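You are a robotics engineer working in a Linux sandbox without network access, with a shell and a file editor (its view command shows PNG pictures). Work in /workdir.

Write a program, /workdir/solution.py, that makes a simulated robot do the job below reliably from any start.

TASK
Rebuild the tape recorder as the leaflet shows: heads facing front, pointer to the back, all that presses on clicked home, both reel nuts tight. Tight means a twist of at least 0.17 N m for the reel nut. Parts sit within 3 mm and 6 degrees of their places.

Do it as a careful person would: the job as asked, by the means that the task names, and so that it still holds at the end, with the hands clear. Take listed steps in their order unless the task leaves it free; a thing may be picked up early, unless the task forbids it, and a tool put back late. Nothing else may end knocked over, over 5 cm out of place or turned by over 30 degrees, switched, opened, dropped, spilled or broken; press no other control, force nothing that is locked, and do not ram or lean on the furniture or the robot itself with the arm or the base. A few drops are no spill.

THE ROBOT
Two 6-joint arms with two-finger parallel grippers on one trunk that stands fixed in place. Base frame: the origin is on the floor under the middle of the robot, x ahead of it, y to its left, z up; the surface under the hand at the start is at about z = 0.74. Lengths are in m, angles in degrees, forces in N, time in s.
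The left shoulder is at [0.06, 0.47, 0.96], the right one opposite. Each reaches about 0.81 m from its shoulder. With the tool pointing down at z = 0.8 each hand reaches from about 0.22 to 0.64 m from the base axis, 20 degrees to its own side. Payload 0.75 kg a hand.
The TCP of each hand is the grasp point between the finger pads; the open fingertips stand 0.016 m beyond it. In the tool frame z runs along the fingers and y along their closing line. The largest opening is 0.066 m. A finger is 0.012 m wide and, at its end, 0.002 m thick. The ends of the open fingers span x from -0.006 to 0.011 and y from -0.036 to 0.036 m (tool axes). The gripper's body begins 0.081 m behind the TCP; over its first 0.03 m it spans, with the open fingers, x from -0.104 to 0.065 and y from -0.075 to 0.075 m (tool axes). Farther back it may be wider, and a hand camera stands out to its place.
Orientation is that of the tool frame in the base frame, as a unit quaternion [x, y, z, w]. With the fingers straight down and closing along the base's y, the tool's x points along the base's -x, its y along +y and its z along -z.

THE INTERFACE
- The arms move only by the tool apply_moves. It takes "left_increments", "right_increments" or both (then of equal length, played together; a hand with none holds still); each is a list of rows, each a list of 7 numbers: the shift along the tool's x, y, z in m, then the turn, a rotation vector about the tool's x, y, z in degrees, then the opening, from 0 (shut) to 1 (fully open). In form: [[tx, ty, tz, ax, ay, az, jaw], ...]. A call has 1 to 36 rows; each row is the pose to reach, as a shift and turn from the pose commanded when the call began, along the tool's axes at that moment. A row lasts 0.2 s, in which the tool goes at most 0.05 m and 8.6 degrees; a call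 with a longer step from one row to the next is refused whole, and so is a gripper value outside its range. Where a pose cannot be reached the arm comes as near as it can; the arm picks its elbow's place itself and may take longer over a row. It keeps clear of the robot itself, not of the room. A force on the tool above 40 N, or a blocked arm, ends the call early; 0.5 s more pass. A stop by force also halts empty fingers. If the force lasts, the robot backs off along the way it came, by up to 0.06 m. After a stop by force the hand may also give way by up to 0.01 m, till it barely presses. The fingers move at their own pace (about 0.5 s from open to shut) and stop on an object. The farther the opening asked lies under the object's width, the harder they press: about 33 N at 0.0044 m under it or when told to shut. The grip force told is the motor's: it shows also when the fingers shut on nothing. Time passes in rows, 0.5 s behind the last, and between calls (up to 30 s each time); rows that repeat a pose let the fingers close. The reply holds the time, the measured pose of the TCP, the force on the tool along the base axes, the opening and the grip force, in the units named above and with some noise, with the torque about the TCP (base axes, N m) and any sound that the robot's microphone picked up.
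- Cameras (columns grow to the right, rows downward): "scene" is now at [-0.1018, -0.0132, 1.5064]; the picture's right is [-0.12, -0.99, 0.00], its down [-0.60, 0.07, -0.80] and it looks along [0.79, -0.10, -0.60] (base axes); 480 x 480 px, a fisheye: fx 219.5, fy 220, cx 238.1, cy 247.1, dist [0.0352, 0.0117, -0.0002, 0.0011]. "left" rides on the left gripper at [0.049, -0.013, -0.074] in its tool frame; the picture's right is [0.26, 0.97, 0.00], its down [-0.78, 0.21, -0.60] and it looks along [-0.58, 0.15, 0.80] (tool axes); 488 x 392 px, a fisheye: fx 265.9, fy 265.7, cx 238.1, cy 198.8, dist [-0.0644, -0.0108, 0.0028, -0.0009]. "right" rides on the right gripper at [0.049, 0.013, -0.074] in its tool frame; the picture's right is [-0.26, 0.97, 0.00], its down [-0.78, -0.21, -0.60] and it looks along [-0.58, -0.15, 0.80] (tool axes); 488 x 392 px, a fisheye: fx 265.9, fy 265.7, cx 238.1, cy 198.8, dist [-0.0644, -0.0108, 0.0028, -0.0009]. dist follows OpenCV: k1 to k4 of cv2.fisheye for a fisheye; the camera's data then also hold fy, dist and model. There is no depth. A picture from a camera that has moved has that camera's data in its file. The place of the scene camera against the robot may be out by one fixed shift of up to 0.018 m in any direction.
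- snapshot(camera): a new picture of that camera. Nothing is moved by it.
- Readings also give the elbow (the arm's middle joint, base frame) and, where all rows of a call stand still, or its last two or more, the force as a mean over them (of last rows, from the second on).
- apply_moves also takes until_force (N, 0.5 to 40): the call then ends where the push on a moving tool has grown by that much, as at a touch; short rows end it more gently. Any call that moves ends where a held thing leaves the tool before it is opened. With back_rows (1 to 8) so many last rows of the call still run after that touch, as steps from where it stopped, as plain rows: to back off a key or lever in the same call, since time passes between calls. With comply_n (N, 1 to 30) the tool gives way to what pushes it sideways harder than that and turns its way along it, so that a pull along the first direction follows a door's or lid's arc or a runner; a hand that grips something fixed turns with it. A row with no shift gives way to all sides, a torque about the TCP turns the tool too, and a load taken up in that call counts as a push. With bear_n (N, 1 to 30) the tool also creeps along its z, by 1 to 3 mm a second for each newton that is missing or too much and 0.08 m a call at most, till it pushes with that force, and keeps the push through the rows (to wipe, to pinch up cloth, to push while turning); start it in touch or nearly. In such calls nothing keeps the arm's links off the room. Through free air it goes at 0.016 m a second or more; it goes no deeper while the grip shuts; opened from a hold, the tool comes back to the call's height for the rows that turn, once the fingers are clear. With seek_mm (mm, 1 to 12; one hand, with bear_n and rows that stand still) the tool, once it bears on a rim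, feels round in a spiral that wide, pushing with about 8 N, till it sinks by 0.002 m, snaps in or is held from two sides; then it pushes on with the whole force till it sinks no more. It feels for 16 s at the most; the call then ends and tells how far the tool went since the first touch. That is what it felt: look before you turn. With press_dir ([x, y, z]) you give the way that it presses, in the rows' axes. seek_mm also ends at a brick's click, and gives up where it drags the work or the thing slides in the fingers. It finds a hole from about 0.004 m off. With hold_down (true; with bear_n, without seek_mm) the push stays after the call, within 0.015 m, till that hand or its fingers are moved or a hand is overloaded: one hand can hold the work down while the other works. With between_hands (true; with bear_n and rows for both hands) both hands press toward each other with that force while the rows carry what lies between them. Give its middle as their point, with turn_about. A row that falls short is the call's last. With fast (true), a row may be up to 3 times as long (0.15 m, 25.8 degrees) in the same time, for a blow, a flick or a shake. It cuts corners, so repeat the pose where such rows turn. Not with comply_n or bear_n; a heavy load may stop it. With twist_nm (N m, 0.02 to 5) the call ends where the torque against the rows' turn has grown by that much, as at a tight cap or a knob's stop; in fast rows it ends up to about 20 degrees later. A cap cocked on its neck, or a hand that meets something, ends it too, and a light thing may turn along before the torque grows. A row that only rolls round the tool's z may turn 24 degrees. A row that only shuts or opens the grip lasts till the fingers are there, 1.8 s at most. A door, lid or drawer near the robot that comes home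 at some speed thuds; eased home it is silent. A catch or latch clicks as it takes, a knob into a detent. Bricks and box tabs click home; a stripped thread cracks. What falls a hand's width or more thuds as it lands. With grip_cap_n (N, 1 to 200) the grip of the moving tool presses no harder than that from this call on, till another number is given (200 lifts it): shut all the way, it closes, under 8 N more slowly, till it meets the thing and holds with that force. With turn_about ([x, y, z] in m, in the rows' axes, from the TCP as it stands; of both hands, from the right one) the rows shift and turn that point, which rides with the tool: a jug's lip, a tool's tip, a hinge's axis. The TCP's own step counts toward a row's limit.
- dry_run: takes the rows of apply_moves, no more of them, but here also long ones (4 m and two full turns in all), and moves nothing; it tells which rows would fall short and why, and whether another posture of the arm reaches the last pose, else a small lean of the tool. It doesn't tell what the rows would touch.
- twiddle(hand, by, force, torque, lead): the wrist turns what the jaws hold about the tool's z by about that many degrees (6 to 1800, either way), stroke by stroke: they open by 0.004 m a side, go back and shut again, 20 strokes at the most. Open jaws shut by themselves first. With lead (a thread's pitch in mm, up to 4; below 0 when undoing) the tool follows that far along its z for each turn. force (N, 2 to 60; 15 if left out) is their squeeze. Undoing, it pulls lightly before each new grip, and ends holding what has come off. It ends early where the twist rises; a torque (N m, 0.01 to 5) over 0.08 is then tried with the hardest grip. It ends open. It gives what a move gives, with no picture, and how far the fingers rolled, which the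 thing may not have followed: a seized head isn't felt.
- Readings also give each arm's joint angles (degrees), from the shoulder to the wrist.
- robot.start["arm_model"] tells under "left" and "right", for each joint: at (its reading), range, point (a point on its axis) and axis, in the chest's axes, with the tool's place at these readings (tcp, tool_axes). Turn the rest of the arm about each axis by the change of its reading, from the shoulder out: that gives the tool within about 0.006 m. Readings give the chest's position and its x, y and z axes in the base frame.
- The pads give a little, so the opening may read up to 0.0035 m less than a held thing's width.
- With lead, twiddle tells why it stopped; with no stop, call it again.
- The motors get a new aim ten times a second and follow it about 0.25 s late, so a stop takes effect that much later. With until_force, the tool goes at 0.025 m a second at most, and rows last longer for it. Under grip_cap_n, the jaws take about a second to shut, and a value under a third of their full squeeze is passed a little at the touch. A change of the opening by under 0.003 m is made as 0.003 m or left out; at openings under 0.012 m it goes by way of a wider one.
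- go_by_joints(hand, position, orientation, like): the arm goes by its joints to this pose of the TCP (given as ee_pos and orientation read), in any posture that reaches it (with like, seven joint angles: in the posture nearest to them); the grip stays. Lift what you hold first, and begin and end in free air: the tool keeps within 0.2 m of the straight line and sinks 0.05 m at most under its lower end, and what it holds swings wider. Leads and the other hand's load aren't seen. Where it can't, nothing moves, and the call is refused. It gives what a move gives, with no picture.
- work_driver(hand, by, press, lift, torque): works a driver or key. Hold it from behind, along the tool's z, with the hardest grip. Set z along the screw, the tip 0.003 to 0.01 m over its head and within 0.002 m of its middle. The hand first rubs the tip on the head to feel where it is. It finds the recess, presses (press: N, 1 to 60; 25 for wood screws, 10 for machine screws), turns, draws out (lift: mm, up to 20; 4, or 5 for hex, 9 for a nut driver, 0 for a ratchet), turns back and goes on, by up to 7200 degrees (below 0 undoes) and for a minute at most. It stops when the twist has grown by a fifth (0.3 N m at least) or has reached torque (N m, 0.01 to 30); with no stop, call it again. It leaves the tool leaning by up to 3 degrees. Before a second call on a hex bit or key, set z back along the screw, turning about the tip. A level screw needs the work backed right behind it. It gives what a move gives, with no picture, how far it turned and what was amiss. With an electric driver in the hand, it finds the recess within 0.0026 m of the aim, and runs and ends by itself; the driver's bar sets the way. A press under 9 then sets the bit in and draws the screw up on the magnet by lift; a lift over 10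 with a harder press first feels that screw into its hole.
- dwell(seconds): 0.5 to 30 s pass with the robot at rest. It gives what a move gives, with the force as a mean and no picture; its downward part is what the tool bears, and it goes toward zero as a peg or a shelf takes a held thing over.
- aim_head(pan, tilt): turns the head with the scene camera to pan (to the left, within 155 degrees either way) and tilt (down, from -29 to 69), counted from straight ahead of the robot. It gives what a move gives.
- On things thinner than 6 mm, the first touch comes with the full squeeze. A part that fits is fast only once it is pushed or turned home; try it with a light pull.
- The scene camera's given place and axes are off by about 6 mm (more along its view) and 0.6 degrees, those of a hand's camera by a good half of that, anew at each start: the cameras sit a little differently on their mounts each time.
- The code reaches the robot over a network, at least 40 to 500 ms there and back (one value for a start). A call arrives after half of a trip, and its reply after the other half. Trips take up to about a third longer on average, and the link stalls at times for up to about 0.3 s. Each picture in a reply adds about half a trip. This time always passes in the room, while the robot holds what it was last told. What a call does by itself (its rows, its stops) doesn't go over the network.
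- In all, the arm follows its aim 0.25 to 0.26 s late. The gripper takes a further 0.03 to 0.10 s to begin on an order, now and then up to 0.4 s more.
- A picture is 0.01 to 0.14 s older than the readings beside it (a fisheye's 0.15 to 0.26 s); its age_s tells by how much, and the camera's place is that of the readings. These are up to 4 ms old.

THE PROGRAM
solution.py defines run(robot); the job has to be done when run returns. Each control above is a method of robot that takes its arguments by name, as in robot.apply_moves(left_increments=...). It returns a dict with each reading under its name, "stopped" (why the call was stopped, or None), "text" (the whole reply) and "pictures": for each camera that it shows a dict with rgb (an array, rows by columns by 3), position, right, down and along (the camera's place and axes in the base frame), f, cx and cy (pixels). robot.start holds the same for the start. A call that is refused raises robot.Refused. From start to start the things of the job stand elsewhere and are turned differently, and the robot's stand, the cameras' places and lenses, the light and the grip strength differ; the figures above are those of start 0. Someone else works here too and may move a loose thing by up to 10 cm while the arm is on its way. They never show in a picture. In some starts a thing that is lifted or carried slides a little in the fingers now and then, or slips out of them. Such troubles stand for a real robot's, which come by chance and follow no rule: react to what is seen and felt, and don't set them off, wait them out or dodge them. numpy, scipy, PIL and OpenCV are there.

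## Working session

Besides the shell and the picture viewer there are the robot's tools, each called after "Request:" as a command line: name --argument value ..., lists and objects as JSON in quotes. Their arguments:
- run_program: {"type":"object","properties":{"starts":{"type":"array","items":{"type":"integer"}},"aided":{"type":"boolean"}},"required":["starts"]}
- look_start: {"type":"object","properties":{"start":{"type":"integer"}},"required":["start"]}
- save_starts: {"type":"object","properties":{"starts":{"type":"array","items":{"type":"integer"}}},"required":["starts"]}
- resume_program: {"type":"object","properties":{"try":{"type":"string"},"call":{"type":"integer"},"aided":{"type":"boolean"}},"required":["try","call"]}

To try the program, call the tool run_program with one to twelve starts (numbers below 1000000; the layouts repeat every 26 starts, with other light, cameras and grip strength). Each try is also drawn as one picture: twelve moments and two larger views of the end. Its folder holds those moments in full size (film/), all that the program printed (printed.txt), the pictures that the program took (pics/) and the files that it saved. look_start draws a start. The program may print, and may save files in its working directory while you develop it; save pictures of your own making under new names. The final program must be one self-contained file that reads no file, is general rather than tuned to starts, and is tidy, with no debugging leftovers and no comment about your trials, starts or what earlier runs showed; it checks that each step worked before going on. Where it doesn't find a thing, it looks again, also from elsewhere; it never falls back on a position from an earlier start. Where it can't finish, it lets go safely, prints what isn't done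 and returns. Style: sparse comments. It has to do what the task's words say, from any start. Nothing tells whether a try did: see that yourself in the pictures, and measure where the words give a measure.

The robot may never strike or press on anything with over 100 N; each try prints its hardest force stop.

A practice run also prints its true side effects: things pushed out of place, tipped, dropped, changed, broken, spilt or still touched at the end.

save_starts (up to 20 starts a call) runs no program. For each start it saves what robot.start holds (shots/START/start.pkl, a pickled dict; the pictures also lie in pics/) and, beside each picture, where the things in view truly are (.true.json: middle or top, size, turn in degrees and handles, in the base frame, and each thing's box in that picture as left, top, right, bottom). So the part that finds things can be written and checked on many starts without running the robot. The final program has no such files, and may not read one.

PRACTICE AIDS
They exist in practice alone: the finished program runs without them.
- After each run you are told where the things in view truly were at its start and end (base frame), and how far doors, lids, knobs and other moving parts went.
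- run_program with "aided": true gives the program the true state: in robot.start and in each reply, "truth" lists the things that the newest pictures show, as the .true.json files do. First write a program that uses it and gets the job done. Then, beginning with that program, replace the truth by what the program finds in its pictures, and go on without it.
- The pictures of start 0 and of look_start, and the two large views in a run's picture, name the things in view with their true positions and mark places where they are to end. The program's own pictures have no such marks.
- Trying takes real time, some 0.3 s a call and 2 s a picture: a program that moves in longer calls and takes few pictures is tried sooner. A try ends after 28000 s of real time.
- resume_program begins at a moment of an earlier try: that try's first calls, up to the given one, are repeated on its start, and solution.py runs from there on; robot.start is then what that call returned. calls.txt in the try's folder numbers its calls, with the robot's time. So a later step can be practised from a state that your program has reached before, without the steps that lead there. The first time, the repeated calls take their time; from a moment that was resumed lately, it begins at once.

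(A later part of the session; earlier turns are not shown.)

```bash
cd /workdir && cat src/cell.py src/grips.py
```

```text
# ---------------------------------------------------------------- looking and moving about

HAND_POINTS = np.vstack([both_sides(TIP_POINTS, JAW), both_sides(SHANK_POINTS, JAW), BODY_POINTS])
FACINGS = np.array([facing(h * DEG, a * DEG) for h in range(-180, 180, 15) for a in (-45, -35, -25, -12, 0, 12, 25, 35, 45)])
TOUR = [np.array([x, y * side, 0]) * MM for side in (1, -1) for x, y in (
    (-170, 0), (-180, 150), (-180, 290), (-170, 420), (-40, 400), (110, 380), (130, 230), (165, 70), (-20, 230))]
NOOKS = [np.array(p) * MM for p in ((-50, 70, DECK), (-50, -70, DECK), (50, 70, DECK), (50, -70, DECK),
                                    (160, 110, 0), (160, -110, 0), (0, 500, 0), (0, -500, 0))]
TRUNK = [box(-200, 185, -700, 700, 700, 850, BLACK)]
HOLDERS = [np.array([*p, 16]) * MM for p in STANDS + SLOTS]


def touching(point, tips):
    """Tool poses of all facings that have the tool's points `tips` at a point."""
    tools = np.tile(np.eye(4), (len(FACINGS), 1, 1))
    tools[:, :3, :3] = FACINGS
    tools[:, :3, 3] = point - (FACINGS @ np.asarray(tips)[..., None])[..., 0]
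    return tools


def raised(tools, height):
    return tools + pose(Z * height) - np.eye(4)


class Cell:
    """The two arms and what is known about the bench."""

    def __init__(self, robot):
        bench = find_bench(View(robot.start['pictures']['scene']))
        self.arms, self.between = [Arm(robot, name, bench) for name in ('left', 'right')], -bench[1, 3]
        self.backdrop = [([box(195, 400, -220, 220, TABLE, 320, WHITE, trust=0)], np.eye(4))]
        self.loose, self.fitted = [], []
        self.wanted = [kind for kind, seats, _, _ in STEPS for _ in seats]
        self.last_seen, self.letdowns = {}, []
        for arm in self.arms:
            view = View(robot.start['pictures'][arm.name])
            arm.find_mount(view)
            locate(arm, arm.placed(view))

    def fixtures(self, but=None):
        return self.backdrop + [(BULKS[part.kind], part.T) for part in self.fitted if part is not but]

    def things(self, but=None):
        return self.fixtures(but) + [(SHAPES[part.kind], part.T) for part in self.loose if part is not but]

    def relief(self, but=None):
        return Relief([(BENCH, np.eye(4)), (TRUNK, self.arms[0].base)] + self.things(but))

    def move(self, arm, goal, hold=None):
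        relief = self.relief(hold and hold.part)
        outline, step, jaw = (np.vstack([HAND_POINTS, hold.outline]), 0.025, 0.0) if hold else (HAND_POINTS, 0.035, 1.0)
        for _ in range(2):
            if arm.follow(route(arm, goal, relief, outline, step), jaw):
                tell(arm, 'travel miss %s' % (gap(goal, arm.tool) / U6))  #D
                return
            tell(arm, 'TRAVEL CUT %s' % (gap(goal, arm.tool) / U6))  #D
            if arm.reply['stopped']:
                raise Trouble('the %s hand was stopped on its way' % arm.name)
        if arm.miss(goal) > 0.012:
            raise Trouble('the %s hand does not get to its goal' % arm.name)

    def park(self, arm):
        if not arm.parked:
            self.move(arm, arm.base @ pose([0.33, arm.side * 0.45, 0.98], facing(0)))
            arm.parked = True

    def travel(self, arm, goal, hold=None):
        for other in self.arms:
            if other is not arm:
                self.park(other)
        arm.parked = False
        self.move(arm, goal, hold)

    def look(self, arm, hold=None):
        """A picture from the hand's camera, located on the bench."""
        view = arm.picture()
        bare = list(view.riders)
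        if hold:
            view.riders.append((BULKS[hold.part.kind], inv(hold.grip @ arm.mount)))
        before = view.T  #D
        landmarks = [(LANDMARKS[part.kind], part.T) for part in self.fitted if part.kind in LANDMARKS]
        view.support = locate(arm, view, landmarks, self.things(hold and hold.part))
        view.riders = bare
        noted_view(self, arm, view, before, hold)  #D
        return view

    def look_at(self, p, distance, taken=(), axis=None):
        """A view of a point that differs from those taken, along the axis if one is given; None if there is none."""
        relief, options = self.relief(), []
        for arm in self.arms:
            gaze = unit(PAD + X * 0.008 - arm.mount[:3, 3])
            tools, rays = touching(p, arm.mount[:3, 3] + gaze * distance), FACINGS @ gaze
            cost = posture_cost(arm, tools) + room_cost(relief, raised(tools, -0.01), JAW) + 0.5 * arm.parked
            cost += (np.arccos(-rays[:, 2]) / (20 * DEG) - 1.1) ** 2 if axis is None else (np.abs(rays @ axis) / 0.12 - 6) ** 2
            cost += 0.3 * np.nan_to_num(np.abs(arm.joints(tools) - arm.q)).max(1)
            cost += 0.5 * unit(rays * [1, 1, 0]) @ unit(p * [1, 0.6, 0])
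            cost += 10 * (cast(p + Z * 0.02, -rays, [(BENCH, np.eye(4))] + self.backdrop)[3] >= 0)
            for view in taken:
                cost += 3 * np.exp(-((rays - unit(p - view.T[:3, 3])) ** 2).sum(1) / 0.2)
            options.append((cost.min(), arm, tools[cost.argmin()]))
        cost, arm, tool = min(options, key=lambda o: o[0])
        if not np.isfinite(cost):
            return None
        try:
            self.travel(arm, tool)
        except Trouble as trouble:
            print('Looking from elsewhere: %s.' % trouble)
        view = self.look(arm)
        return view if view.support else None

    def views(self, points, distance, taken=(), axis=None):
        views = []
        for p in points:
            near = [v for v in [*taken, *views] if angle(p - v.T[:3, 3], v.T[:3, 2]) < 25 * DEG]
            views += filter(None, [self.look_at(p, distance, near, axis)])
        return views

    def strikes(self, p):
        """How often taking a part from this place has failed."""
        return sum(np.linalg.norm(p - q) < 0.015 for q in self.letdowns)

    def take_stock(self, views, hints=(), reach=np.inf):
        """Bring the list of loose parts up to date with these views, within reach of the first hint."""
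        sights = [Sight(view, self.fixtures()) for view in views]

        def gone(part):
            p = part.middle
            near = [s for s in best_sights(sights, p) if s.shows(p, RADII[part.kind]) > 0.8 and s.pixel(p) < 1.1]
            return near and max(s.worth(part.kind, part.T) for s in near) < 0.15 * part.evidence

        def admits(p):
            return self.strikes(p) < 3 and (np.isinf(reach) or np.linalg.norm(p - hints[0]) < reach)

        kept = [part for part in self.loose if not gone(part)]
        self.last_seen.update({part.kind: part.middle for part in self.loose if part not in kept})
        found = find_parts(sights, self.wanted, kept, hints, admits)
        tell_stock(self, kept, found)  #D
        self.loose = sort_out(kept + found, self.wanted)

    def survey(self):
        views = [view for view in [self.look_at(p, 0.24) for p in TOUR] if view]
        if not views:
            raise Lost('the bench is not in sight')
        self.backdrop = [(LEAFLET, find_leaflet(views))]
        self.take_stock(views, HOLDERS)

    def inspect(self, part):
        """Find a part anew in close views; in more of them if it could be taken for something else."""
        p, views, here, end_on = part.middle, [], [part], False
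        self.last_seen[part.kind] = p
        for _ in range(3):
            views += self.views([p] * 2, 0.165, views, part.T[:3, 2] if end_on else None)
            if views:
                self.loose = [other for other in self.loose if other not in here]
                self.take_stock(views, [p], 0.13)
                here = [other for other in self.loose if np.linalg.norm(other.middle - p) < 0.015]
            if not here or end_on:
                break
            # Only a look at its ends tells which way a cap lies.
            part = here[0]
            end_on = part.kind == 'cap' and abs(part.T[2, 2]) < 0.5
            if not end_on and (part.lead > CLEAR_LEAD or len(views) > 2):
                break
        self.letdowns += [] if here else [p]
        for other in here:
            other.inspected = True

    def has(self, kind):
        return any(part.kind == kind for part in self.loose)

    def search(self, kind):
        """Look for a missing kind, first where it was last seen."""
        last = self.last_seen.get(kind, NOOKS[4])
        points = [last] * 2 + sorted(TOUR + NOOKS, key=lambda p: np.linalg.norm(p - last))
        taken = []
        for i in range(0, 2 * len(points), 2):
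            if i == len(points):
                self.letdowns.clear()
            taken += self.views((2 * points)[i:i + 2], 0.22, taken)
            self.take_stock(taken[-3:], HOLDERS * (kind in HEADS + REELS))
            if self.has(kind):
                return
        raise Lost('the %s is nowhere to be seen' % kind)

    def choose(self, kind):
        """A loose part of this kind whose place is well known."""
        for _ in range(14):
            self.loose = [part for part in self.loose if self.strikes(part.middle) < 3]
            if not self.has(kind):
                self.search(kind)
            part = min((p for p in self.loose if p.kind == kind), key=lambda p: (self.strikes(p.middle), not p.inspected, p.tilt))
            if part.inspected:
                return part
            self.inspect(part)
        raise Lost('the %s cannot be made out' % kind)


class Lost(Exception):
    """The job cannot go on."""


# ---------------------------------------------------------------- choosing grips

# Where the fingers can take each kind: heading (degrees), middle and width (mm).
HOLDS = {
    **dict.fromkeys(HEADS, [(a, (-1.2, 0, 10.5), 15.4) for a in (0, 180)] + [(a, (-3, 0, 10.5), 18.2) for a in (90, 270)]),
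    'cover': [(a, (0, 0, 7.5), 37.4) for a in (90, 270)], 'pinch roller': [(0, (0, 0, 7), 26)],
    'guide roller': [(0, (0, 0, 7), 19.5)], 'cap': [(0, (0, 0, 6), 14.7)], 'knob': [(0, (0, 0, 9.5), 22)],
    'platform': [(0, (0, 0, 6.5), 52.2)], 'nut': [(0, (0, 0, 9), 24.4)],
    **{kind: [(a + b, (*ring(0, 0, 2.5, 0, 1, a * DEG)[0, :2], 6), width) for a in (0, 120, 240) for b in (0, 180)]
       for kind, width in zip(REELS, (56, 43.8))}}
ROUND = [kind for kind in HOLDS if len(HOLDS[kind]) == 1]
PICK_GAP, DROP_GAP = 0.011, 0.007
REGRIP_COST = 2.0


def spins(n, first=0.0):
    return np.array([pose(R=about_z(first + 2 * np.pi * i / n)) for i in range(n)])


def grips_of(kind, cramped):
    """Tool poses in the part's frame, the widths that they hold and their cost; off-centre ones too if cramped."""
    holds = [(about_z(a * DEG), middle, width, 0) for a, middle, width in HOLDS[kind]]
    if RADII[kind] < 0.025:
        low, high = POINTS[kind][:, 2].min() / MM, POINTS[kind][:, 2].max() / MM
        holds.append((turn(X * np.pi / 2), (0, 0, (low + high) / 2), high - low, 1.0))
    elif kind == 'cover' and cramped:
        holds += [(R @ turn(X * a * DEG), (0, 0, 9), width, 2.0) for R, _, width, _ in holds for a in (14, -14)]
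    offsets = [(0, 0, 0)] + cramped * [(x, 0, z) for x, z in ((0, 3), (3.5, 0), (-3.5, 0), (3.5, 3), (-3.5, 3))]
    leans = [facing(0, a * DEG) for a in range(-180, 180, 5)]
    table = [(pose(np.array(middle) * MM - R @ L @ (PAD + np.array(d) * MM), R @ L), width * MM, cost + 0.25 * np.linalg.norm(d))
             for R, middle, width, cost in holds for d in offsets for L in leans]
    return [np.array(column) for column in zip(*table)]


def outline_of(kind, grip):
    """Points along the edges of a held part, in the tool's frame."""
    ends = np.vstack([s.points[s.ends] for s in BULKS[kind]])
    points = ends[:, 0] + (ends[:, 1] - ends[:, 0]) * np.linspace(0, 1, 9)[:, None, None]
    return apply(inv(grip), points.reshape(-1, 3))


def handling(arm, frames, grips, widths, relief, slack):
    """The cost of holding a part at each of these poses by each grip."""
    upward = frames[:, None, 2:3, :3] @ grips[:, :3, :3]
    i, j = np.nonzero((upward[..., 0, 2] < -0.15) & (np.abs(upward[..., 0, 1]) < 0.65))
    tools = frames[i] @ grips[j]
    cost = posture_cost(arm, tools) + (np.arccos(-tools[:, 2, 2].clip(-1, 1)) / (45 * DEG)) ** 2 + 8 * tools[:, 2, 1] ** 2
    cost += 1.5 * (1 + tools[:, 2, :3] @ arm.gaze) ** 2
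    for width in np.unique(widths):
        live = np.isfinite(cost) & (widths[j] == width)
        cost[live] += room_cost(relief, tools[live], min(width + slack, JAW))
    table = np.full(upward.shape[:2], np.inf)
    table[i, j] = cost
    return table


def free_spots(kind, relief, between):
    """Level places where a part can be put down; `between` is the y that both arms reach equally."""
    grid = np.stack(np.meshgrid(np.arange(-0.17, 0.125, 0.01), np.arange(-0.36, 0.365, 0.01), [0]), -1).reshape(-1, 3)
    around = grid[:, None] + np.vstack([ring(0, 0, r, 0, 24) for r in np.linspace(0, min(RADII[kind], 0.027) + 0.012, 8)])
    heights = relief.height(around, 1)
    grid[:, 2] = heights.max(1)
    grid = grid[np.ptp(heights, axis=1) < 0.0002]
    wishes = [(-0.155, between + d, 0) for d in (0, 0.07, -0.07)]
    wishes += [(x, s * y, 0) for x, y in ((-0.13, 0.22), (-0.02, 0.21), (-0.12, 0.32)) for s in (1, -1)]
    if kind in HEADS:
        wishes += [(x, y, DECK * MM) for x, y in ((-0.09, 0.06), (-0.09, -0.045), (0.005, 0.118), (0.005, -0.118))]
    spots = []
    for wish in wishes:
        level = grid[np.abs(grid[:, 2] - wish[2]) < 0.0002]
        if len(level):
            spots.append(level[np.linalg.norm(level - wish, axis=1).argmin()])
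    return np.unique(spots, axis=0)


def has_room(kind, frame, relief):
    """Whether a large part, put on a free spot, lies flat with nothing else under it."""
    if RADII[kind] < 0.03:
        return True
    rim = outline_of(kind, np.eye(4))[::3]
    sole = np.vstack([rim * [k, k, 0] for k in (0.3, 0.55, 0.8, 1.08)])
    return abs(frame[2, 2]) > 0.9 and np.ptp(relief.height(apply(frame, sole), 1)) < 0.0002


def layovers(kind, spots, relief):
    """Poses in which a part can be left, as groups of equivalent frames."""
    if kind in HEADS:
        ways = [[S[:3, :3] @ turn(X * a * DEG)] for a in (90, -90, 180) for S in spins(24)]
    elif kind not in ROUND:
        ways = [[S[:3, :3]] for S in spins(24)]
    else:
        ways = [spins(24)[:, :3, :3]]
        if RADII[kind] < 0.02:
            ways += [S[:3, :3] @ about_y(np.pi / 2) @ spins(4)[:, :3, :3] for S in spins(12)]
    groups = [[resting(kind, R, p[2] / MM, p, Z) for R in way] for p in spots for way in ways]
    groups = [g for g in groups if has_room(kind, g[0], relief)]
    return np.array([T for g in groups for T in g]).reshape(-1, 4, 4), np.cumsum([0] + [len(g) for g in groups])[:-1]


def unoriented(kind, frames):
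    """The knob has to stand before its pointer can be read."""
    return (kind == 'knob') & (frames[..., 2, 2] < 0.99)


def best_stroke(arms, frame, relief, whim):
    """The arm, the first grip and the angle of a long and easy clockwise turn of the nut at this frame."""
    grips, widths, extra = grips_of('nut', False)
    steep = (extra == 0) & (grips[:, 2, 2] < -0.5)
    grips, turns, strokes = grips[steep], spins(36)[::-1], []
    for arm in arms:
        cost = handling(arm, frame @ turns, grips, widths[steep], relief, 0.008) + whim((1, len(grips)))
        q = np.nan_to_num(arm.joints((frame @ turns)[:, None] @ grips))
        worst, onward = cost, np.where(np.abs(q - np.roll(q, 1, 0)).max(2) < 30 * DEG, cost, np.inf)
        for n in range(1, 13):
            worst = np.maximum(worst, np.roll(onward, -n, 0))
            i, g = np.unravel_index(worst.argmin(), worst.shape)
            strokes.append((np.log(n) - 0.35 * worst[i, g], arm, turns[i] @ grips[g], n * 10 * DEG))
    merit, *stroke = max(strokes, key=lambda s: s[0])
    if not np.isfinite(merit):
        raise Trouble('no hand can turn the nut')
    print('   stroke', stroke[0].name, describe(frame @ stroke[1]), 'span', stroke[2] / DEG, 'merit %.2f' % merit)  #D
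    return stroke


def plan_move(arms, part, seats, relief, between, whim, cramped=False):
    """The next pick and place toward one of the seats: arm, grasp, release, width, and whether it ends seated."""
    kind, T = part.kind, part.T
    grips, widths, extra = grips_of(kind, cramped)
    turns = spins(24, np.arctan2(T[2, 1], T[2, 0])) if kind in ROUND else spins(1)
    here = T @ turns
    ends = turns if kind == 'knob' else spins(1 if kind in HEADS else 2 if kind == 'cover' else 24)
    there = np.concatenate([seat @ ends for seat in seats])
    start = np.array([handling(arm, here, grips, widths, relief, DROP_GAP if cramped else PICK_GAP) for arm in arms]) + extra
    start += whim((2, 1, len(grips)))
    used = (extra < 0.1) | np.isfinite(start).any((0, 1))
    grips, widths, extra, start = grips[used], widths[used], extra[used], start[..., used]
    goal = np.array([handling(arm, there, grips, widths, relief, DROP_GAP) for arm in arms]) + 2 * extra
    if kind == 'nut':
        # It gets its first turn before it is let go.
        goal = np.maximum(goal, np.roll(goal.reshape(-1, len(ends), len(grips)), 2, 1).reshape(goal.shape))
    goal += whim((2, 1, len(grips))) + 1.5 * (1 + grips[:, 2, 2])
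    direct = start + (goal if kind == 'knob' else goal.min(1, keepdims=True))
    a, k, g = np.unravel_index(direct.argmin(), direct.shape)
    cost = np.inf if unoriented(kind, T) else direct.min()
    move = arms[a], here[k] @ grips[g], there[k if kind == 'knob' else goal[a, :, g].argmin()] @ grips[g], widths[g], True
    if cost > REGRIP_COST + goal.min() + start.min():
        frames, first = layovers(kind, free_spots(kind, relief, between), relief)
        if len(first):
            each = np.array([handling(arm, frames, grips, widths, relief, PICK_GAP) for arm in arms])
            rest = np.minimum.reduceat(each, first, axis=1) + whim((1, len(first), 1))
            onward = goal.min(1, keepdims=True) + np.where(unoriented(kind, frames[first]), np.inf, 0)[:, None]
            for _ in range(3):
                value = REGRIP_COST + (rest + onward + extra).min((0, 2))
                onward = np.minimum(onward, (rest + value[:, None]).min(1, keepdims=True))
            total = start.min(1)[:, None] + rest + value[:, None]
            if total.min() < cost:
                cost = total.min()
                a, n, g = np.unravel_index(total.argmin(), total.shape)
                frame = frames[first[n] + each[a, first[n]:np.r_[first, len(frames)][n + 1], g].argmin()]
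                move = arms[a], here[start[a, :, g].argmin()] @ grips[g], frame @ grips[g], widths[g], False
    if np.isfinite(cost):
        print('   plan %s cost %.1f %s %s w %.0f' % (kind, cost, move[0].name, 'SEAT' if move[4] else 'rest', move[3] / MM), describe(move[1]), '->', describe(move[2]), 'cramped' * cramped)  #D
        return (*move, DROP_GAP if cramped else PICK_GAP)
    if cramped:
        raise Trouble('no hand can take the %s to its place' % kind)
    return plan_move(arms, part, seats, relief, between, whim, True)


# The head cover, held by one end, reaches down behind the deck where the fingers do not.
RAKE_GRIPS = np.array([pose(np.array([0, -53, 7.5]) * MM - R @ PAD, R)
                       for R in (facing(np.sign(a) * np.pi / 2, a * DEG) for a in (-45, -40, 45, 50))])
RAKE_END = np.array([(x, 62, z) for x in (-18.7, 18.7) for z in (15, 0)]) * MM
RAKE_WIDTH = HOLDS['cover'][0][2] * MM
HARD_GRASP = 9.0


def grasp_cost(arms, kind, T, relief, cramped=False):
    grips, widths, extra = grips_of(kind, cramped)
    frames = T @ spins(24, np.arctan2(T[2, 1], T[2, 0])) if kind in ROUND else T[None]
    return min((handling(arm, frames, grips, widths, relief, DROP_GAP if cramped else PICK_GAP) + extra).min() for arm in arms)


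def stranded(arms, part, relief):
    """Whether a part lies so far behind the deck that the fingers can hardly get at it, or not after a slight push."""
    p = part.middle
    pushed = shifted(part.T, [0.003, -0.005 * np.sign(p[1]), 0])
    return p[0] > BACK * MM and abs(p[1]) < 0.26 and grasp_cost(arms, part.kind, pushed, relief, True) > HARD_GRASP


def best_raking(arm, grip, part, goal, relief):
    """The cost and the cover's poses of a stroke that draws a part to the nearest edge and along it to y = goal."""
    edge, floor = (MAT[1], TABLE) if part.middle[0] > (MAT[1] + 4) * MM else (BACK, 0)
    outline, best = outline_of('cover', grip), (np.inf, None)
    for heading, lean, roll in product(range(45, 81, 5), range(0, 21, 5), (0, 8)):
        out = about_z(-arm.side * heading * DEG)[:, 0]
        R = facing(-arm.side * heading * DEG, lean * DEG) @ turn(-arm.side * roll * DEG * X) @ np.eye(3)[[2, 0, 1]]
        corners = RAKE_END @ R.T
        inmost = (edge + 4) * MM - corners[:, 0].min()
        first = part.middle + out * (RADII[part.kind] + 0.012) - corners[::2].mean(0)
        first[0], first[2] = max(first[0], inmost), (floor + 3.5) * MM - corners[:, 2].min()
        length = arm.side * (goal - first[1] - corners[::2, 1].mean()) - RADII[part.kind]
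        ahead = np.arange(0, max(length, 0.02) + 0.01, 0.01)
        frames = np.array([pose([max(first[0] - d * out[0] / abs(out[1]), inmost), first[1] + arm.side * d, first[2]], R) for d in ahead])
        cost = posture_cost(arm, frames @ grip).max() + ((90 - heading) / 30) ** 2 + (lean / 20) ** 2 + (roll / 11) ** 2
        if cost < best[0] and relief.room(frames @ grip, outline, 0).min() > 0.002:
            best = min(best, (cost + room_cost(relief, frames @ grip, RAKE_WIDTH).max(), frames), key=lambda b: b[0])
    return best


def rake_goal(arms, part, side, relief):
    """The nearest y on this side where the part would be easy to take, and what taking it there would cost."""
    places = [np.array([MAT[1] * MM + RADII[part.kind], side * y, 0]) for y in max(0.18, side * part.middle[1] + 0.04) + np.arange(5) * 0.02]
    costs = [grasp_cost(arms, part.kind, resting(part.kind, np.eye(3), TABLE, p, Z), relief)
             + 15 * abs(p[1] - part.middle[1]) for p in places]
    return places[np.argmin(costs)][1] + side * 0.01, min(costs)
```

```bash
cd /workdir && cat src/arm.py src/dev.py src/devtools.py src/devwork.py
```

```text
# ---------------------------------------------------------------- arms

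UPPER_ARM, ELBOW_KINK, FOREARM, HAND = np.hypot(0.3, 0.06), np.arctan2(0.06, 0.3), 0.3, 0.1997
STIFFNESS = np.array([60, 170, 230, 25, 50, 20.0])
JOINT_LOW = np.array([-170, -95, 23, -168, 14, -170]) * DEG
JOINT_HIGH = np.array([170, 68.5, 160, 168, 120, 170]) * DEG


def about_z(a):
    return np.array([[np.cos(a), -np.sin(a), 0], [np.sin(a), np.cos(a), 0], [0, 0, 1]])


def about_y(a):
    return np.array([[np.cos(a), 0, np.sin(a)], [0, 1, 0], [-np.sin(a), 0, np.cos(a)]])


def slopes_of(function, x):
    """How the pose function(x) is nudged by each entry of x."""
    T = function(x)
    return np.stack([gap(T, function(x + 1e-5 * e)) for e in np.eye(len(x))], 1) * 1e5


class Arm:
    """One arm: its readings, its calibration against the bench and the slack of its joints."""

    def __init__(self, robot, name, bench):
        self.robot, self.name, self.side = robot, name, 1 if name == 'left' else -1
        self.shoulder = np.array(robot.start['arm_model'][name]['point'][1]) + robot.start['chest position']
        self.base = inv(bench)
        # Six joint offsets, then a nudge of the whole arm about its shoulder.
        self.errors = np.zeros(12)
        self.doubt = np.diag(np.r_[np.array([1.5, 1.5, 1.5, 4, 4, 4]) * DEG, np.array([20, 20, 8]) * MM,
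                                   np.array([0.3, 0.3, 1.5]) * DEG] ** 2)
        self.drift = np.zeros(6)
        self.jaw, self.width, self.clicked, self.parked = 1.0, 0.0, False, False
        self.read(robot.start)
        self.forget_aim(0.4)
        self.told_mount = inv(self.chain(self.q)) @ View(robot.start['pictures'][name]).T
        self.mount = self.told_mount.copy()

    def chain(self, q, links=False):
        """The tool in the base frame, as the motors tell it."""
        swing = about_z(-self.side * q[0])
        elbow = self.shoulder + swing @ about_y(q[1] + ELBOW_KINK)[:, 2] * UPPER_ARM
        fore = swing @ about_y(q[1] + q[2])
        wrist = elbow + fore[:, 2] * FOREARM
        R = fore @ about_z(-self.side * q[3]) @ about_y(q[4]) @ about_z(-self.side * q[5])
        return (elbow, wrist) if links else pose(wrist + R[:, 2] * HAND, R)

    def stand(self, errors):
        return self.base @ nudged(pose(self.shoulder), errors[6:]) @ pose(-self.shoulder)

    def place(self, q, errors=None):
        """The tool on the bench at joint readings q."""
        errors = self.errors if errors is None else errors
        return self.stand(errors) @ self.chain(q + errors[:6])

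    @property
    def tool(self):
        return nudged(self.place(self.q), self.drift)

    @property
    def gaze(self):
        """The way from the camera to the fingertips, in the tool's axes."""
        return unit(PAD - self.mount[:3, 3])

    def joints(self, tools):
        """Joint readings that put the tool at these poses; nan where they are out of reach."""
        return wrap(self.unchain(inv(self.stand(self.errors)) @ np.asarray(tools)) - self.errors[:6])

    def unchain(self, T):
        R = T[..., :3, :3]
        d = T[..., :3, 3] - R[..., 2] * HAND - self.shoulder
        heading, flat = np.arctan2(d[..., 1], d[..., 0]), np.hypot(d[..., 0], d[..., 1])
        c = ((d * d).sum(-1) - UPPER_ARM ** 2 - FOREARM ** 2) / (2 * UPPER_ARM * FOREARM)
        bend = np.arccos(np.where(np.abs(c) < 1, c, np.nan))
        lift = np.arctan2(flat, d[..., 2]) - np.arctan2(FOREARM * np.sin(bend), UPPER_ARM + FOREARM * np.cos(bend))
        ch, sh, cp, sp = np.cos(heading), np.sin(heading), np.cos(lift + bend), np.sin(lift + bend)
        M = np.stack([np.stack([ch * cp, sh * cp, -sp], -1), np.stack([-sh, ch, 0 * ch], -1),
                      np.stack([ch * sp, sh * sp, cp], -1)], -2) @ R
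        return np.stack([-self.side * heading, lift - ELBOW_KINK, bend + ELBOW_KINK,
                      -self.side * np.arctan2(M[..., 1, 2], M[..., 0, 2]), np.arccos(np.clip(M[..., 2, 2], -1, 1)),
                      -self.side * np.arctan2(M[..., 2, 1], -M[..., 2, 0])], -1)

    def reaches(self, tools, beyond=0.0):
        q = self.joints(tools)
        return ((q > JOINT_LOW - beyond * np.array([0.4, 1, 1, 0.6, 0.8, 0.4])) & (q < JOINT_HIGH + beyond * 0.15)).all(-1)

    def match(self, q, T):
        """Sharpen the rounded joint readings q with the finer tool reading T."""
        J = slopes_of(self.chain, q) * np.repeat([1 / 0.05 / MM, 1 / 0.04 / DEG], 3)[:, None]
        miss = gap(self.chain(q), T) * np.repeat([1 / 0.05 / MM, 1 / 0.04 / DEG], 3)
        return q + np.linalg.solve(J.T @ J + np.eye(6) / (0.3 * DEG) ** 2, J.T @ miss)

    def read(self, reply):
        n = self.name
        T = pose(reply[n + '_ee_pos'], Rotation.from_quat(reply[n + '_orientation']).as_matrix())
        self.q = self.match(np.array(reply[n + '_joint angles'])[[0, 1, 3, 4, 5, 6]] * DEG, T)
        self.opening, self.squeeze = reply[n + '_opening'], reply[n + '_gripper_force']
        self.force = self.base[:3, :3] @ reply.get(n + '_mean force', reply[n + '_wrist_force'])
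        self.torque = self.base[:3, :3] @ reply[n + '_torque']
        self.reply = reply
        self.listen(reply)

    def listen(self, reply):
        heard = str(reply.get('heard'))
        self.clicked = 'pop' not in heard and (self.clicked or 'snap' in heard)

    def sag(self, q):
        """What the command must add to joint angles q to hold the arm's weight."""
        out = about_z(-self.side * q[0])[:, 0]
        upper, fore, hand = np.diff([self.shoulder, *self.chain(q, True), self.chain(q)[:3, 3]], axis=0) @ out
        return np.array([0, -3.1 * (upper + fore + 0.45 * hand), -1.75 * (fore + 0.45 * hand), 0, -0.8 * hand, 0]) * DEG

    def command(self, q, lead=0, push=np.zeros(3)):
        """The pose to command so that the joints slide to q the way of `lead` and the tool pushes with a force."""
        sag = self.sag(q)
        slack = np.array([0.25, 0.2 - 0.35 * sag[1] / DEG, 0.4, 0.12, 0.08, 0.28]) * DEG
        give = slopes_of(self.chain, q)[:3].T @ (push @ self.base[:3, :3]) / STIFFNESS if push.any() else 0
        return self.chain(q + sag + lead * slack + give)

    def forget_aim(self, doubt=0.5):
        """The commanded pose isn't told: guess it from the pose."""
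        self.aim, self.aim_doubt = self.command(self.q), np.full(6, (doubt * DEG) ** 2)

    def send(self, aims, jaws, **options):
        """Command these tool poses (base frame); steps that are too long are divided."""
        path, last = [], self.aim
        for T, jaw in zip(aims, jaws):
            d = gap(last, T)
            n = int(max(np.linalg.norm(d[:3]) / 0.047, np.linalg.norm(d[3:]) / (8.2 * DEG))) + 1
            path += [(nudged(last, d * (i + 1) / n), jaw) for i in range(n)]
            last = T
        for i in range(0, len(path), 36):
            steps = [(inv(self.aim) @ T, jaw) for T, jaw in path[i:i + 36]]
            rows = [[*S[:3, 3], *(turn_vector(S[:3, :3]) / DEG), jaw] for S, jaw in steps]
            try:
                self.read(self.robot.apply_moves(**{self.name + '_increments': np.round(rows, 6).tolist()}, **options))
            except self.robot.Refused as refusal:
                raise Trouble('a move was refused (%s)' % refusal)
            self.aim, self.jaw = path[i:i + 36][-1]
            cut = self.reply['stopped'] or 'out of reach' in self.reply['text']
            if cut:
                self.forget_aim()
            if self.opening < 0.7 * self.width:
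                self.width = 0.0
                raise Slip('the part slipped out of the fingers')
            if cut:
                return False
        return True

    def grip(self, opening, **options):
        if opening:
            self.width = 0.0
        self.send([self.aim], [min(opening / JAW, 1.0)], **options)

    def follow(self, path, jaw=None, rest=1, free=True, push=np.zeros(3), **options):
        """Go through these joint readings, leading each joint by its slack."""
        if np.isnan(path).any():
            raise Trouble('the %s hand cannot reach its goal' % self.name)
        aims, mark, lead = [], self.q.copy(), np.zeros(6)
        for q in path:
            moves = np.abs(q - mark) > 0.08 * DEG
            lead, mark = np.where(moves, np.sign(q - mark), lead), np.where(moves, q, mark)
            aims.append(self.command(q, lead, push))
        aims += aims[-1:] * rest
        before = self.q
        done = self.send(aims, [self.jaw if jaw is None else jaw] * len(aims), **options)
        if done and free:
            miss = path[-1] - self.q
            self.aim_doubt += (0.03 * DEG + 0.004 * np.abs(self.q - before).max()) ** 2
            gain = np.where((lead != 0) | (np.abs(miss) > 0.3 * DEG), self.aim_doubt / (self.aim_doubt + (0.18 * DEG) ** 2), 0)
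            self.aim_doubt = self.aim_doubt * (1 - gain) + (gain * np.maximum(np.abs(miss) - 0.35 * DEG, 0) / 2) ** 2
            self.aim = nudged(self.aim, -slopes_of(self.chain, self.q) @ (gain * miss))
        return done

    def line(self, T, step=0.025):
        """Joint readings along the straight way to T, slowing down toward its end."""
        start = self.tool
        d = gap(start, T)
        n = int(max(np.linalg.norm(d[:3]) / step, np.linalg.norm(d[3:]) / (7 * DEG))) + 1
        parts = np.arange(1, n + 1) / n
        if np.linalg.norm(d[:3]) / n > 0.008:
            parts = np.r_[parts[:-1], 1 - 0.3 / n, 1]
        return self.through([nudged(start, d * p) for p in parts])

    def through(self, tools):
        """Joint readings for tool poses near the place of the last picture."""
        return self.joints([nudged(T, -self.drift) for T in tools])

    def go(self, T, step=0.025, **options):
        return self.follow(self.line(T, step), **options)

    def miss(self, T):
        return np.linalg.norm(T[:3, 3] - self.tool[:3, 3])

    def settle(self, T, tolerance, tries=4, **options):
        for _ in range(tries):
            if self.miss(T) < tolerance:
                break
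            self.go(T, **options)

    def picture(self):
        reply = self.robot.snapshot(camera=self.name)
        self.listen(reply)
        view = View(reply['pictures'][self.name])
        self.q = self.match(self.q, view.T @ inv(self.told_mount))
        return self.placed(view)

    def placed(self, view):
        view.T = self.tool @ self.mount
        view.riders = [(solids, inv(self.mount) @ T) for solids, T in fingers(self.opening)]
        return view

    def find_mount(self, view):
        """The camera sits a little differently each time: find its place from the fingers' outline."""
        view.T = self.mount
        for reach, widths in ((30, (18, 12)), (20, (10, 7)), (12, (6, 4)), (6, (3, 2)), (4, (1.5, 1))):
            edges = Edges(view, fingers(self.opening), [], reach)
            d, _ = best_nudge([edges], view.T[:3, 3], spring(3, 0.25), -gap(view.T, self.told_mount), widths)
            view.T = nudged(view.T, -d)
        self.mount = view.T

    def expected(self):
        """The camera's pose by the joints, its slopes by the calibration and how sure it is."""
        def camera(errors):
            return self.place(self.q, errors) @ self.mount
        J = slopes_of(camera, self.errors)
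        return camera(self.errors), J, J @ self.doubt @ J.T + np.linalg.inv(spring(0.9, 0.22))

    def learn(self, camera, gained):
        """Take in a camera pose fitted under the expected one; `gained` is the picture's share of the stiffness."""
        guess, J, spread = self.expected()
        gain = self.doubt @ J.T @ np.linalg.inv(spread)
        self.errors = self.errors + gain @ gap(guess, camera)
        self.doubt = self.doubt - gain @ (spread - np.linalg.inv(np.linalg.inv(spread) + gained)) @ gain.T
        self.doubt += np.diag(np.r_[np.full(6, 0.01 * DEG), np.full(3, 0.05 * MM), np.zeros(3)] ** 2)
        self.drift = gap(self.place(self.q), camera @ inv(self.mount))


class Trouble(Exception):
    """A step did not work as planned."""


class Slip(Trouble):
    """The fingers have lost their part."""


# ---- development logging wrapper ----
import pickle as _pickle, time as _time, traceback as _tb, sys as _sys


class _TimeUp(Exception): pass


class _Logged:
    def __init__(self, robot):
        self._r = robot
        self.start = robot.start
        self.Refused = robot.Refused
        self._f = open('log.pkl', 'wb')
        self.n = 0
        self.truth = robot.start.get('truth')
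        self.note('start', {}, robot.start)

    def note(self, name, kw, res):
        _pickle.dump((self.n, name, kw, res), self._f)
        self._f.flush()

    def keep(self, cell):
        st = {k: v for k, v in vars(cell).items() if k not in ('arms', 'loose', 'fitted', 'backdrop', 'hold')}
        st['arms'] = [{k: v for k, v in vars(a).items() if k != 'robot'} for a in cell.arms]
        st['parts'] = [[vars(p) for p in l] for l in (cell.loose, cell.fitted)]
        st['leaflet'] = cell.backdrop[0][1]
        _pickle.dump(st, open('keep_%d.pkl' % self.n, 'wb'))

    def back(self, path):
        st = _pickle.load(open(path, 'rb'))
        def make(cls, d):
            o = cls.__new__(cls); vars(o).update(d); return o
        arms = [make(Arm, dict(d, robot=self)) for d in st.pop('arms')]
        loose, fitted = [[make(Part, d) for d in l] for l in st.pop('parts')]
        return make(Fitter, dict(st, arms=arms, loose=loose, fitted=fitted, hold=None, backdrop=[(LEAFLET, st['leaflet'])]))

    def __getattr__(self, name):
        def call(**kw):
            try:
                res = getattr(self._r, name)(**kw)
            except self.Refused as e:
                self.note('refused ' + name, kw, str(e))
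                raise
            self.n += 1
            if isinstance(res, dict) and res.get('truth'): self.truth = res['truth']
            self.note(name, kw, res)
            if res.get('t', 0) > globals().get('T_LIMIT', 3000): raise _TimeUp()
            return res
        return call


_run = run


def run(robot):
    global DEV
    DEV = _Logged(robot)
    out, _sys.stdout = _sys.stdout, open('out.txt', 'w', buffering=1)
    t0, c0 = _time.time(), _time.process_time()
    try:
        _run(DEV)
    except Exception:
        _tb.print_exc(file=_sys.stdout)
        print(_tb.format_exc()[-600:], file=out)
    _sys.stdout = out
    import resource
    print('real %.0f cpu %.0f calls %d rss %d' % (_time.time() - t0, _time.process_time() - c0, DEV.n, resource.getrusage(resource.RUSAGE_SELF).ru_maxrss / 1024))

np.set_printoptions(precision=1, suppress=True, linewidth=220)
U6 = np.repeat([MM, DEG], 3)

def describe(T):
    z = T[:3, 2]
    return '%s hd %d lean %+d' % ((apply(T, PAD) / MM).round().astype(int), np.arctan2(-T[0, 1], T[1, 1]) / DEG, np.arccos(np.clip(-z[2], -1, 1)) / DEG * (1 if T[2, 0] < 0 else -1))

NAMES = {'black head': 'erase', 'red head': 'record', 'blue head': 'play', 'cover': 'cover', 'pinch roller': 'pinch', 'guide roller': 'guide',
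         'cap': 'cap', 'knob': 'knob', 'platform': 'platform', 'red reel': 'red tape', 'silver reel': 'silver', 'nut': 'nut'}

def start_number():
    import os
    return int(os.getcwd().split('start')[-1])

def mode():
    return start_number() // 26

def true_origin():
    import os, pickle
    if not hasattr(true_origin, 'O'):
        b = -CELL.arms[0].base[:3, :3].T @ CELL.arms[0].base[:3, 3]
        b = inv(CELL.arms[0].stand(CELL.arms[0].errors))[:3, 3] / 2 + inv(CELL.arms[1].stand(CELL.arms[1].errors))[:3, 3] / 2
        return np.array([0.4765 if b[0] < .5 else 0.5265, round(b[1] / .025) * .025, 0.7513])

def tell(arm, label=''):
    r = arm.reply
    tail = r['text'].split('head pan, tilt')[1].split('\n', 1)[1:]
    tail = ' '.join(tail).replace('\n', ' / ')
    print(DEV.n, 't%.0f' % r['t'], arm.name[0], label, 'F', arm.force.round(), 'open %.1f' % (arm.opening / MM), tail and '| ' + tail)

def tell_part(label, kind, T):
    P = POINTS[kind]
    c = apply(T, (P.min(0) + P.max(0)) / 2)
    line = '      %s %s at %s yaw %.0f tilt %.0f' % (label, kind, c / MM, np.arctan2(T[1, 0], T[0, 0]) / DEG, angle(T[:3, 2], Z) / DEG)
    things = [t for t in DEV.truth or [] if NAMES[kind] in t['name']]
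    if things:
        t = min(things, key=lambda t: np.linalg.norm(np.array(t['centre']) - true_origin() - c))
        line += ' TRUE off %s yaw %.0f tilt %.0f' % ((np.array(t['centre']) - true_origin() - c) / MM, wrap((t['yaw'] + 90) * DEG) / DEG, t['tilt'])
    print(line)

def tell_refit(hold, fits):
    R = hold.arm.tool[:3, :3]
    def local(T):
        M = pose(MIDDLES[hold.part.kind]); d = gap(hold.T @ M, T @ M); return np.r_[d[:3] @ R, d[3:] @ R] / U6
    print('      refit', ' / '.join('%.2f %s' % (s, local(T)) for s, T in fits))

def tell_stock(cell, kept, found):
    for p in cell.loose:
        if p not in kept: print('      gone', p.kind, p.middle / MM)
    for p in found: tell_part('found %.0f lead %.0f' % (p.evidence, p.lead), p.kind, p.T)

def noted_view(cell, arm, view, before, hold):
    print(DEV.n, 'look', arm.name[0], 'sup %.2f' % view.support, 'corr', gap(before, view.T) / U6)
    DEV.note('view', {'label': hold.part.kind if hold else ''}, dict(T=view.T, tool=arm.tool, mount=arm.mount, q=arm.q, opening=arm.opening, support=view.support,
             held=hold and (hold.part.kind, hold.T), parts=[(p.kind, p.T) for p in cell.loose + cell.fitted], leaflet=cell.backdrop[0][1]))


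def after_mount(cell, arm, part):
    if DEV.truth and part.kind in HEADS + ('knob',):
        arm = [a for a in cell.arms if not a.parked][0]
        cell.look(arm); tell_part('after', part.kind, part.T)
    tell(arm, 'MOUNTED %s clicked %s' % (part.kind, arm.clicked))
```

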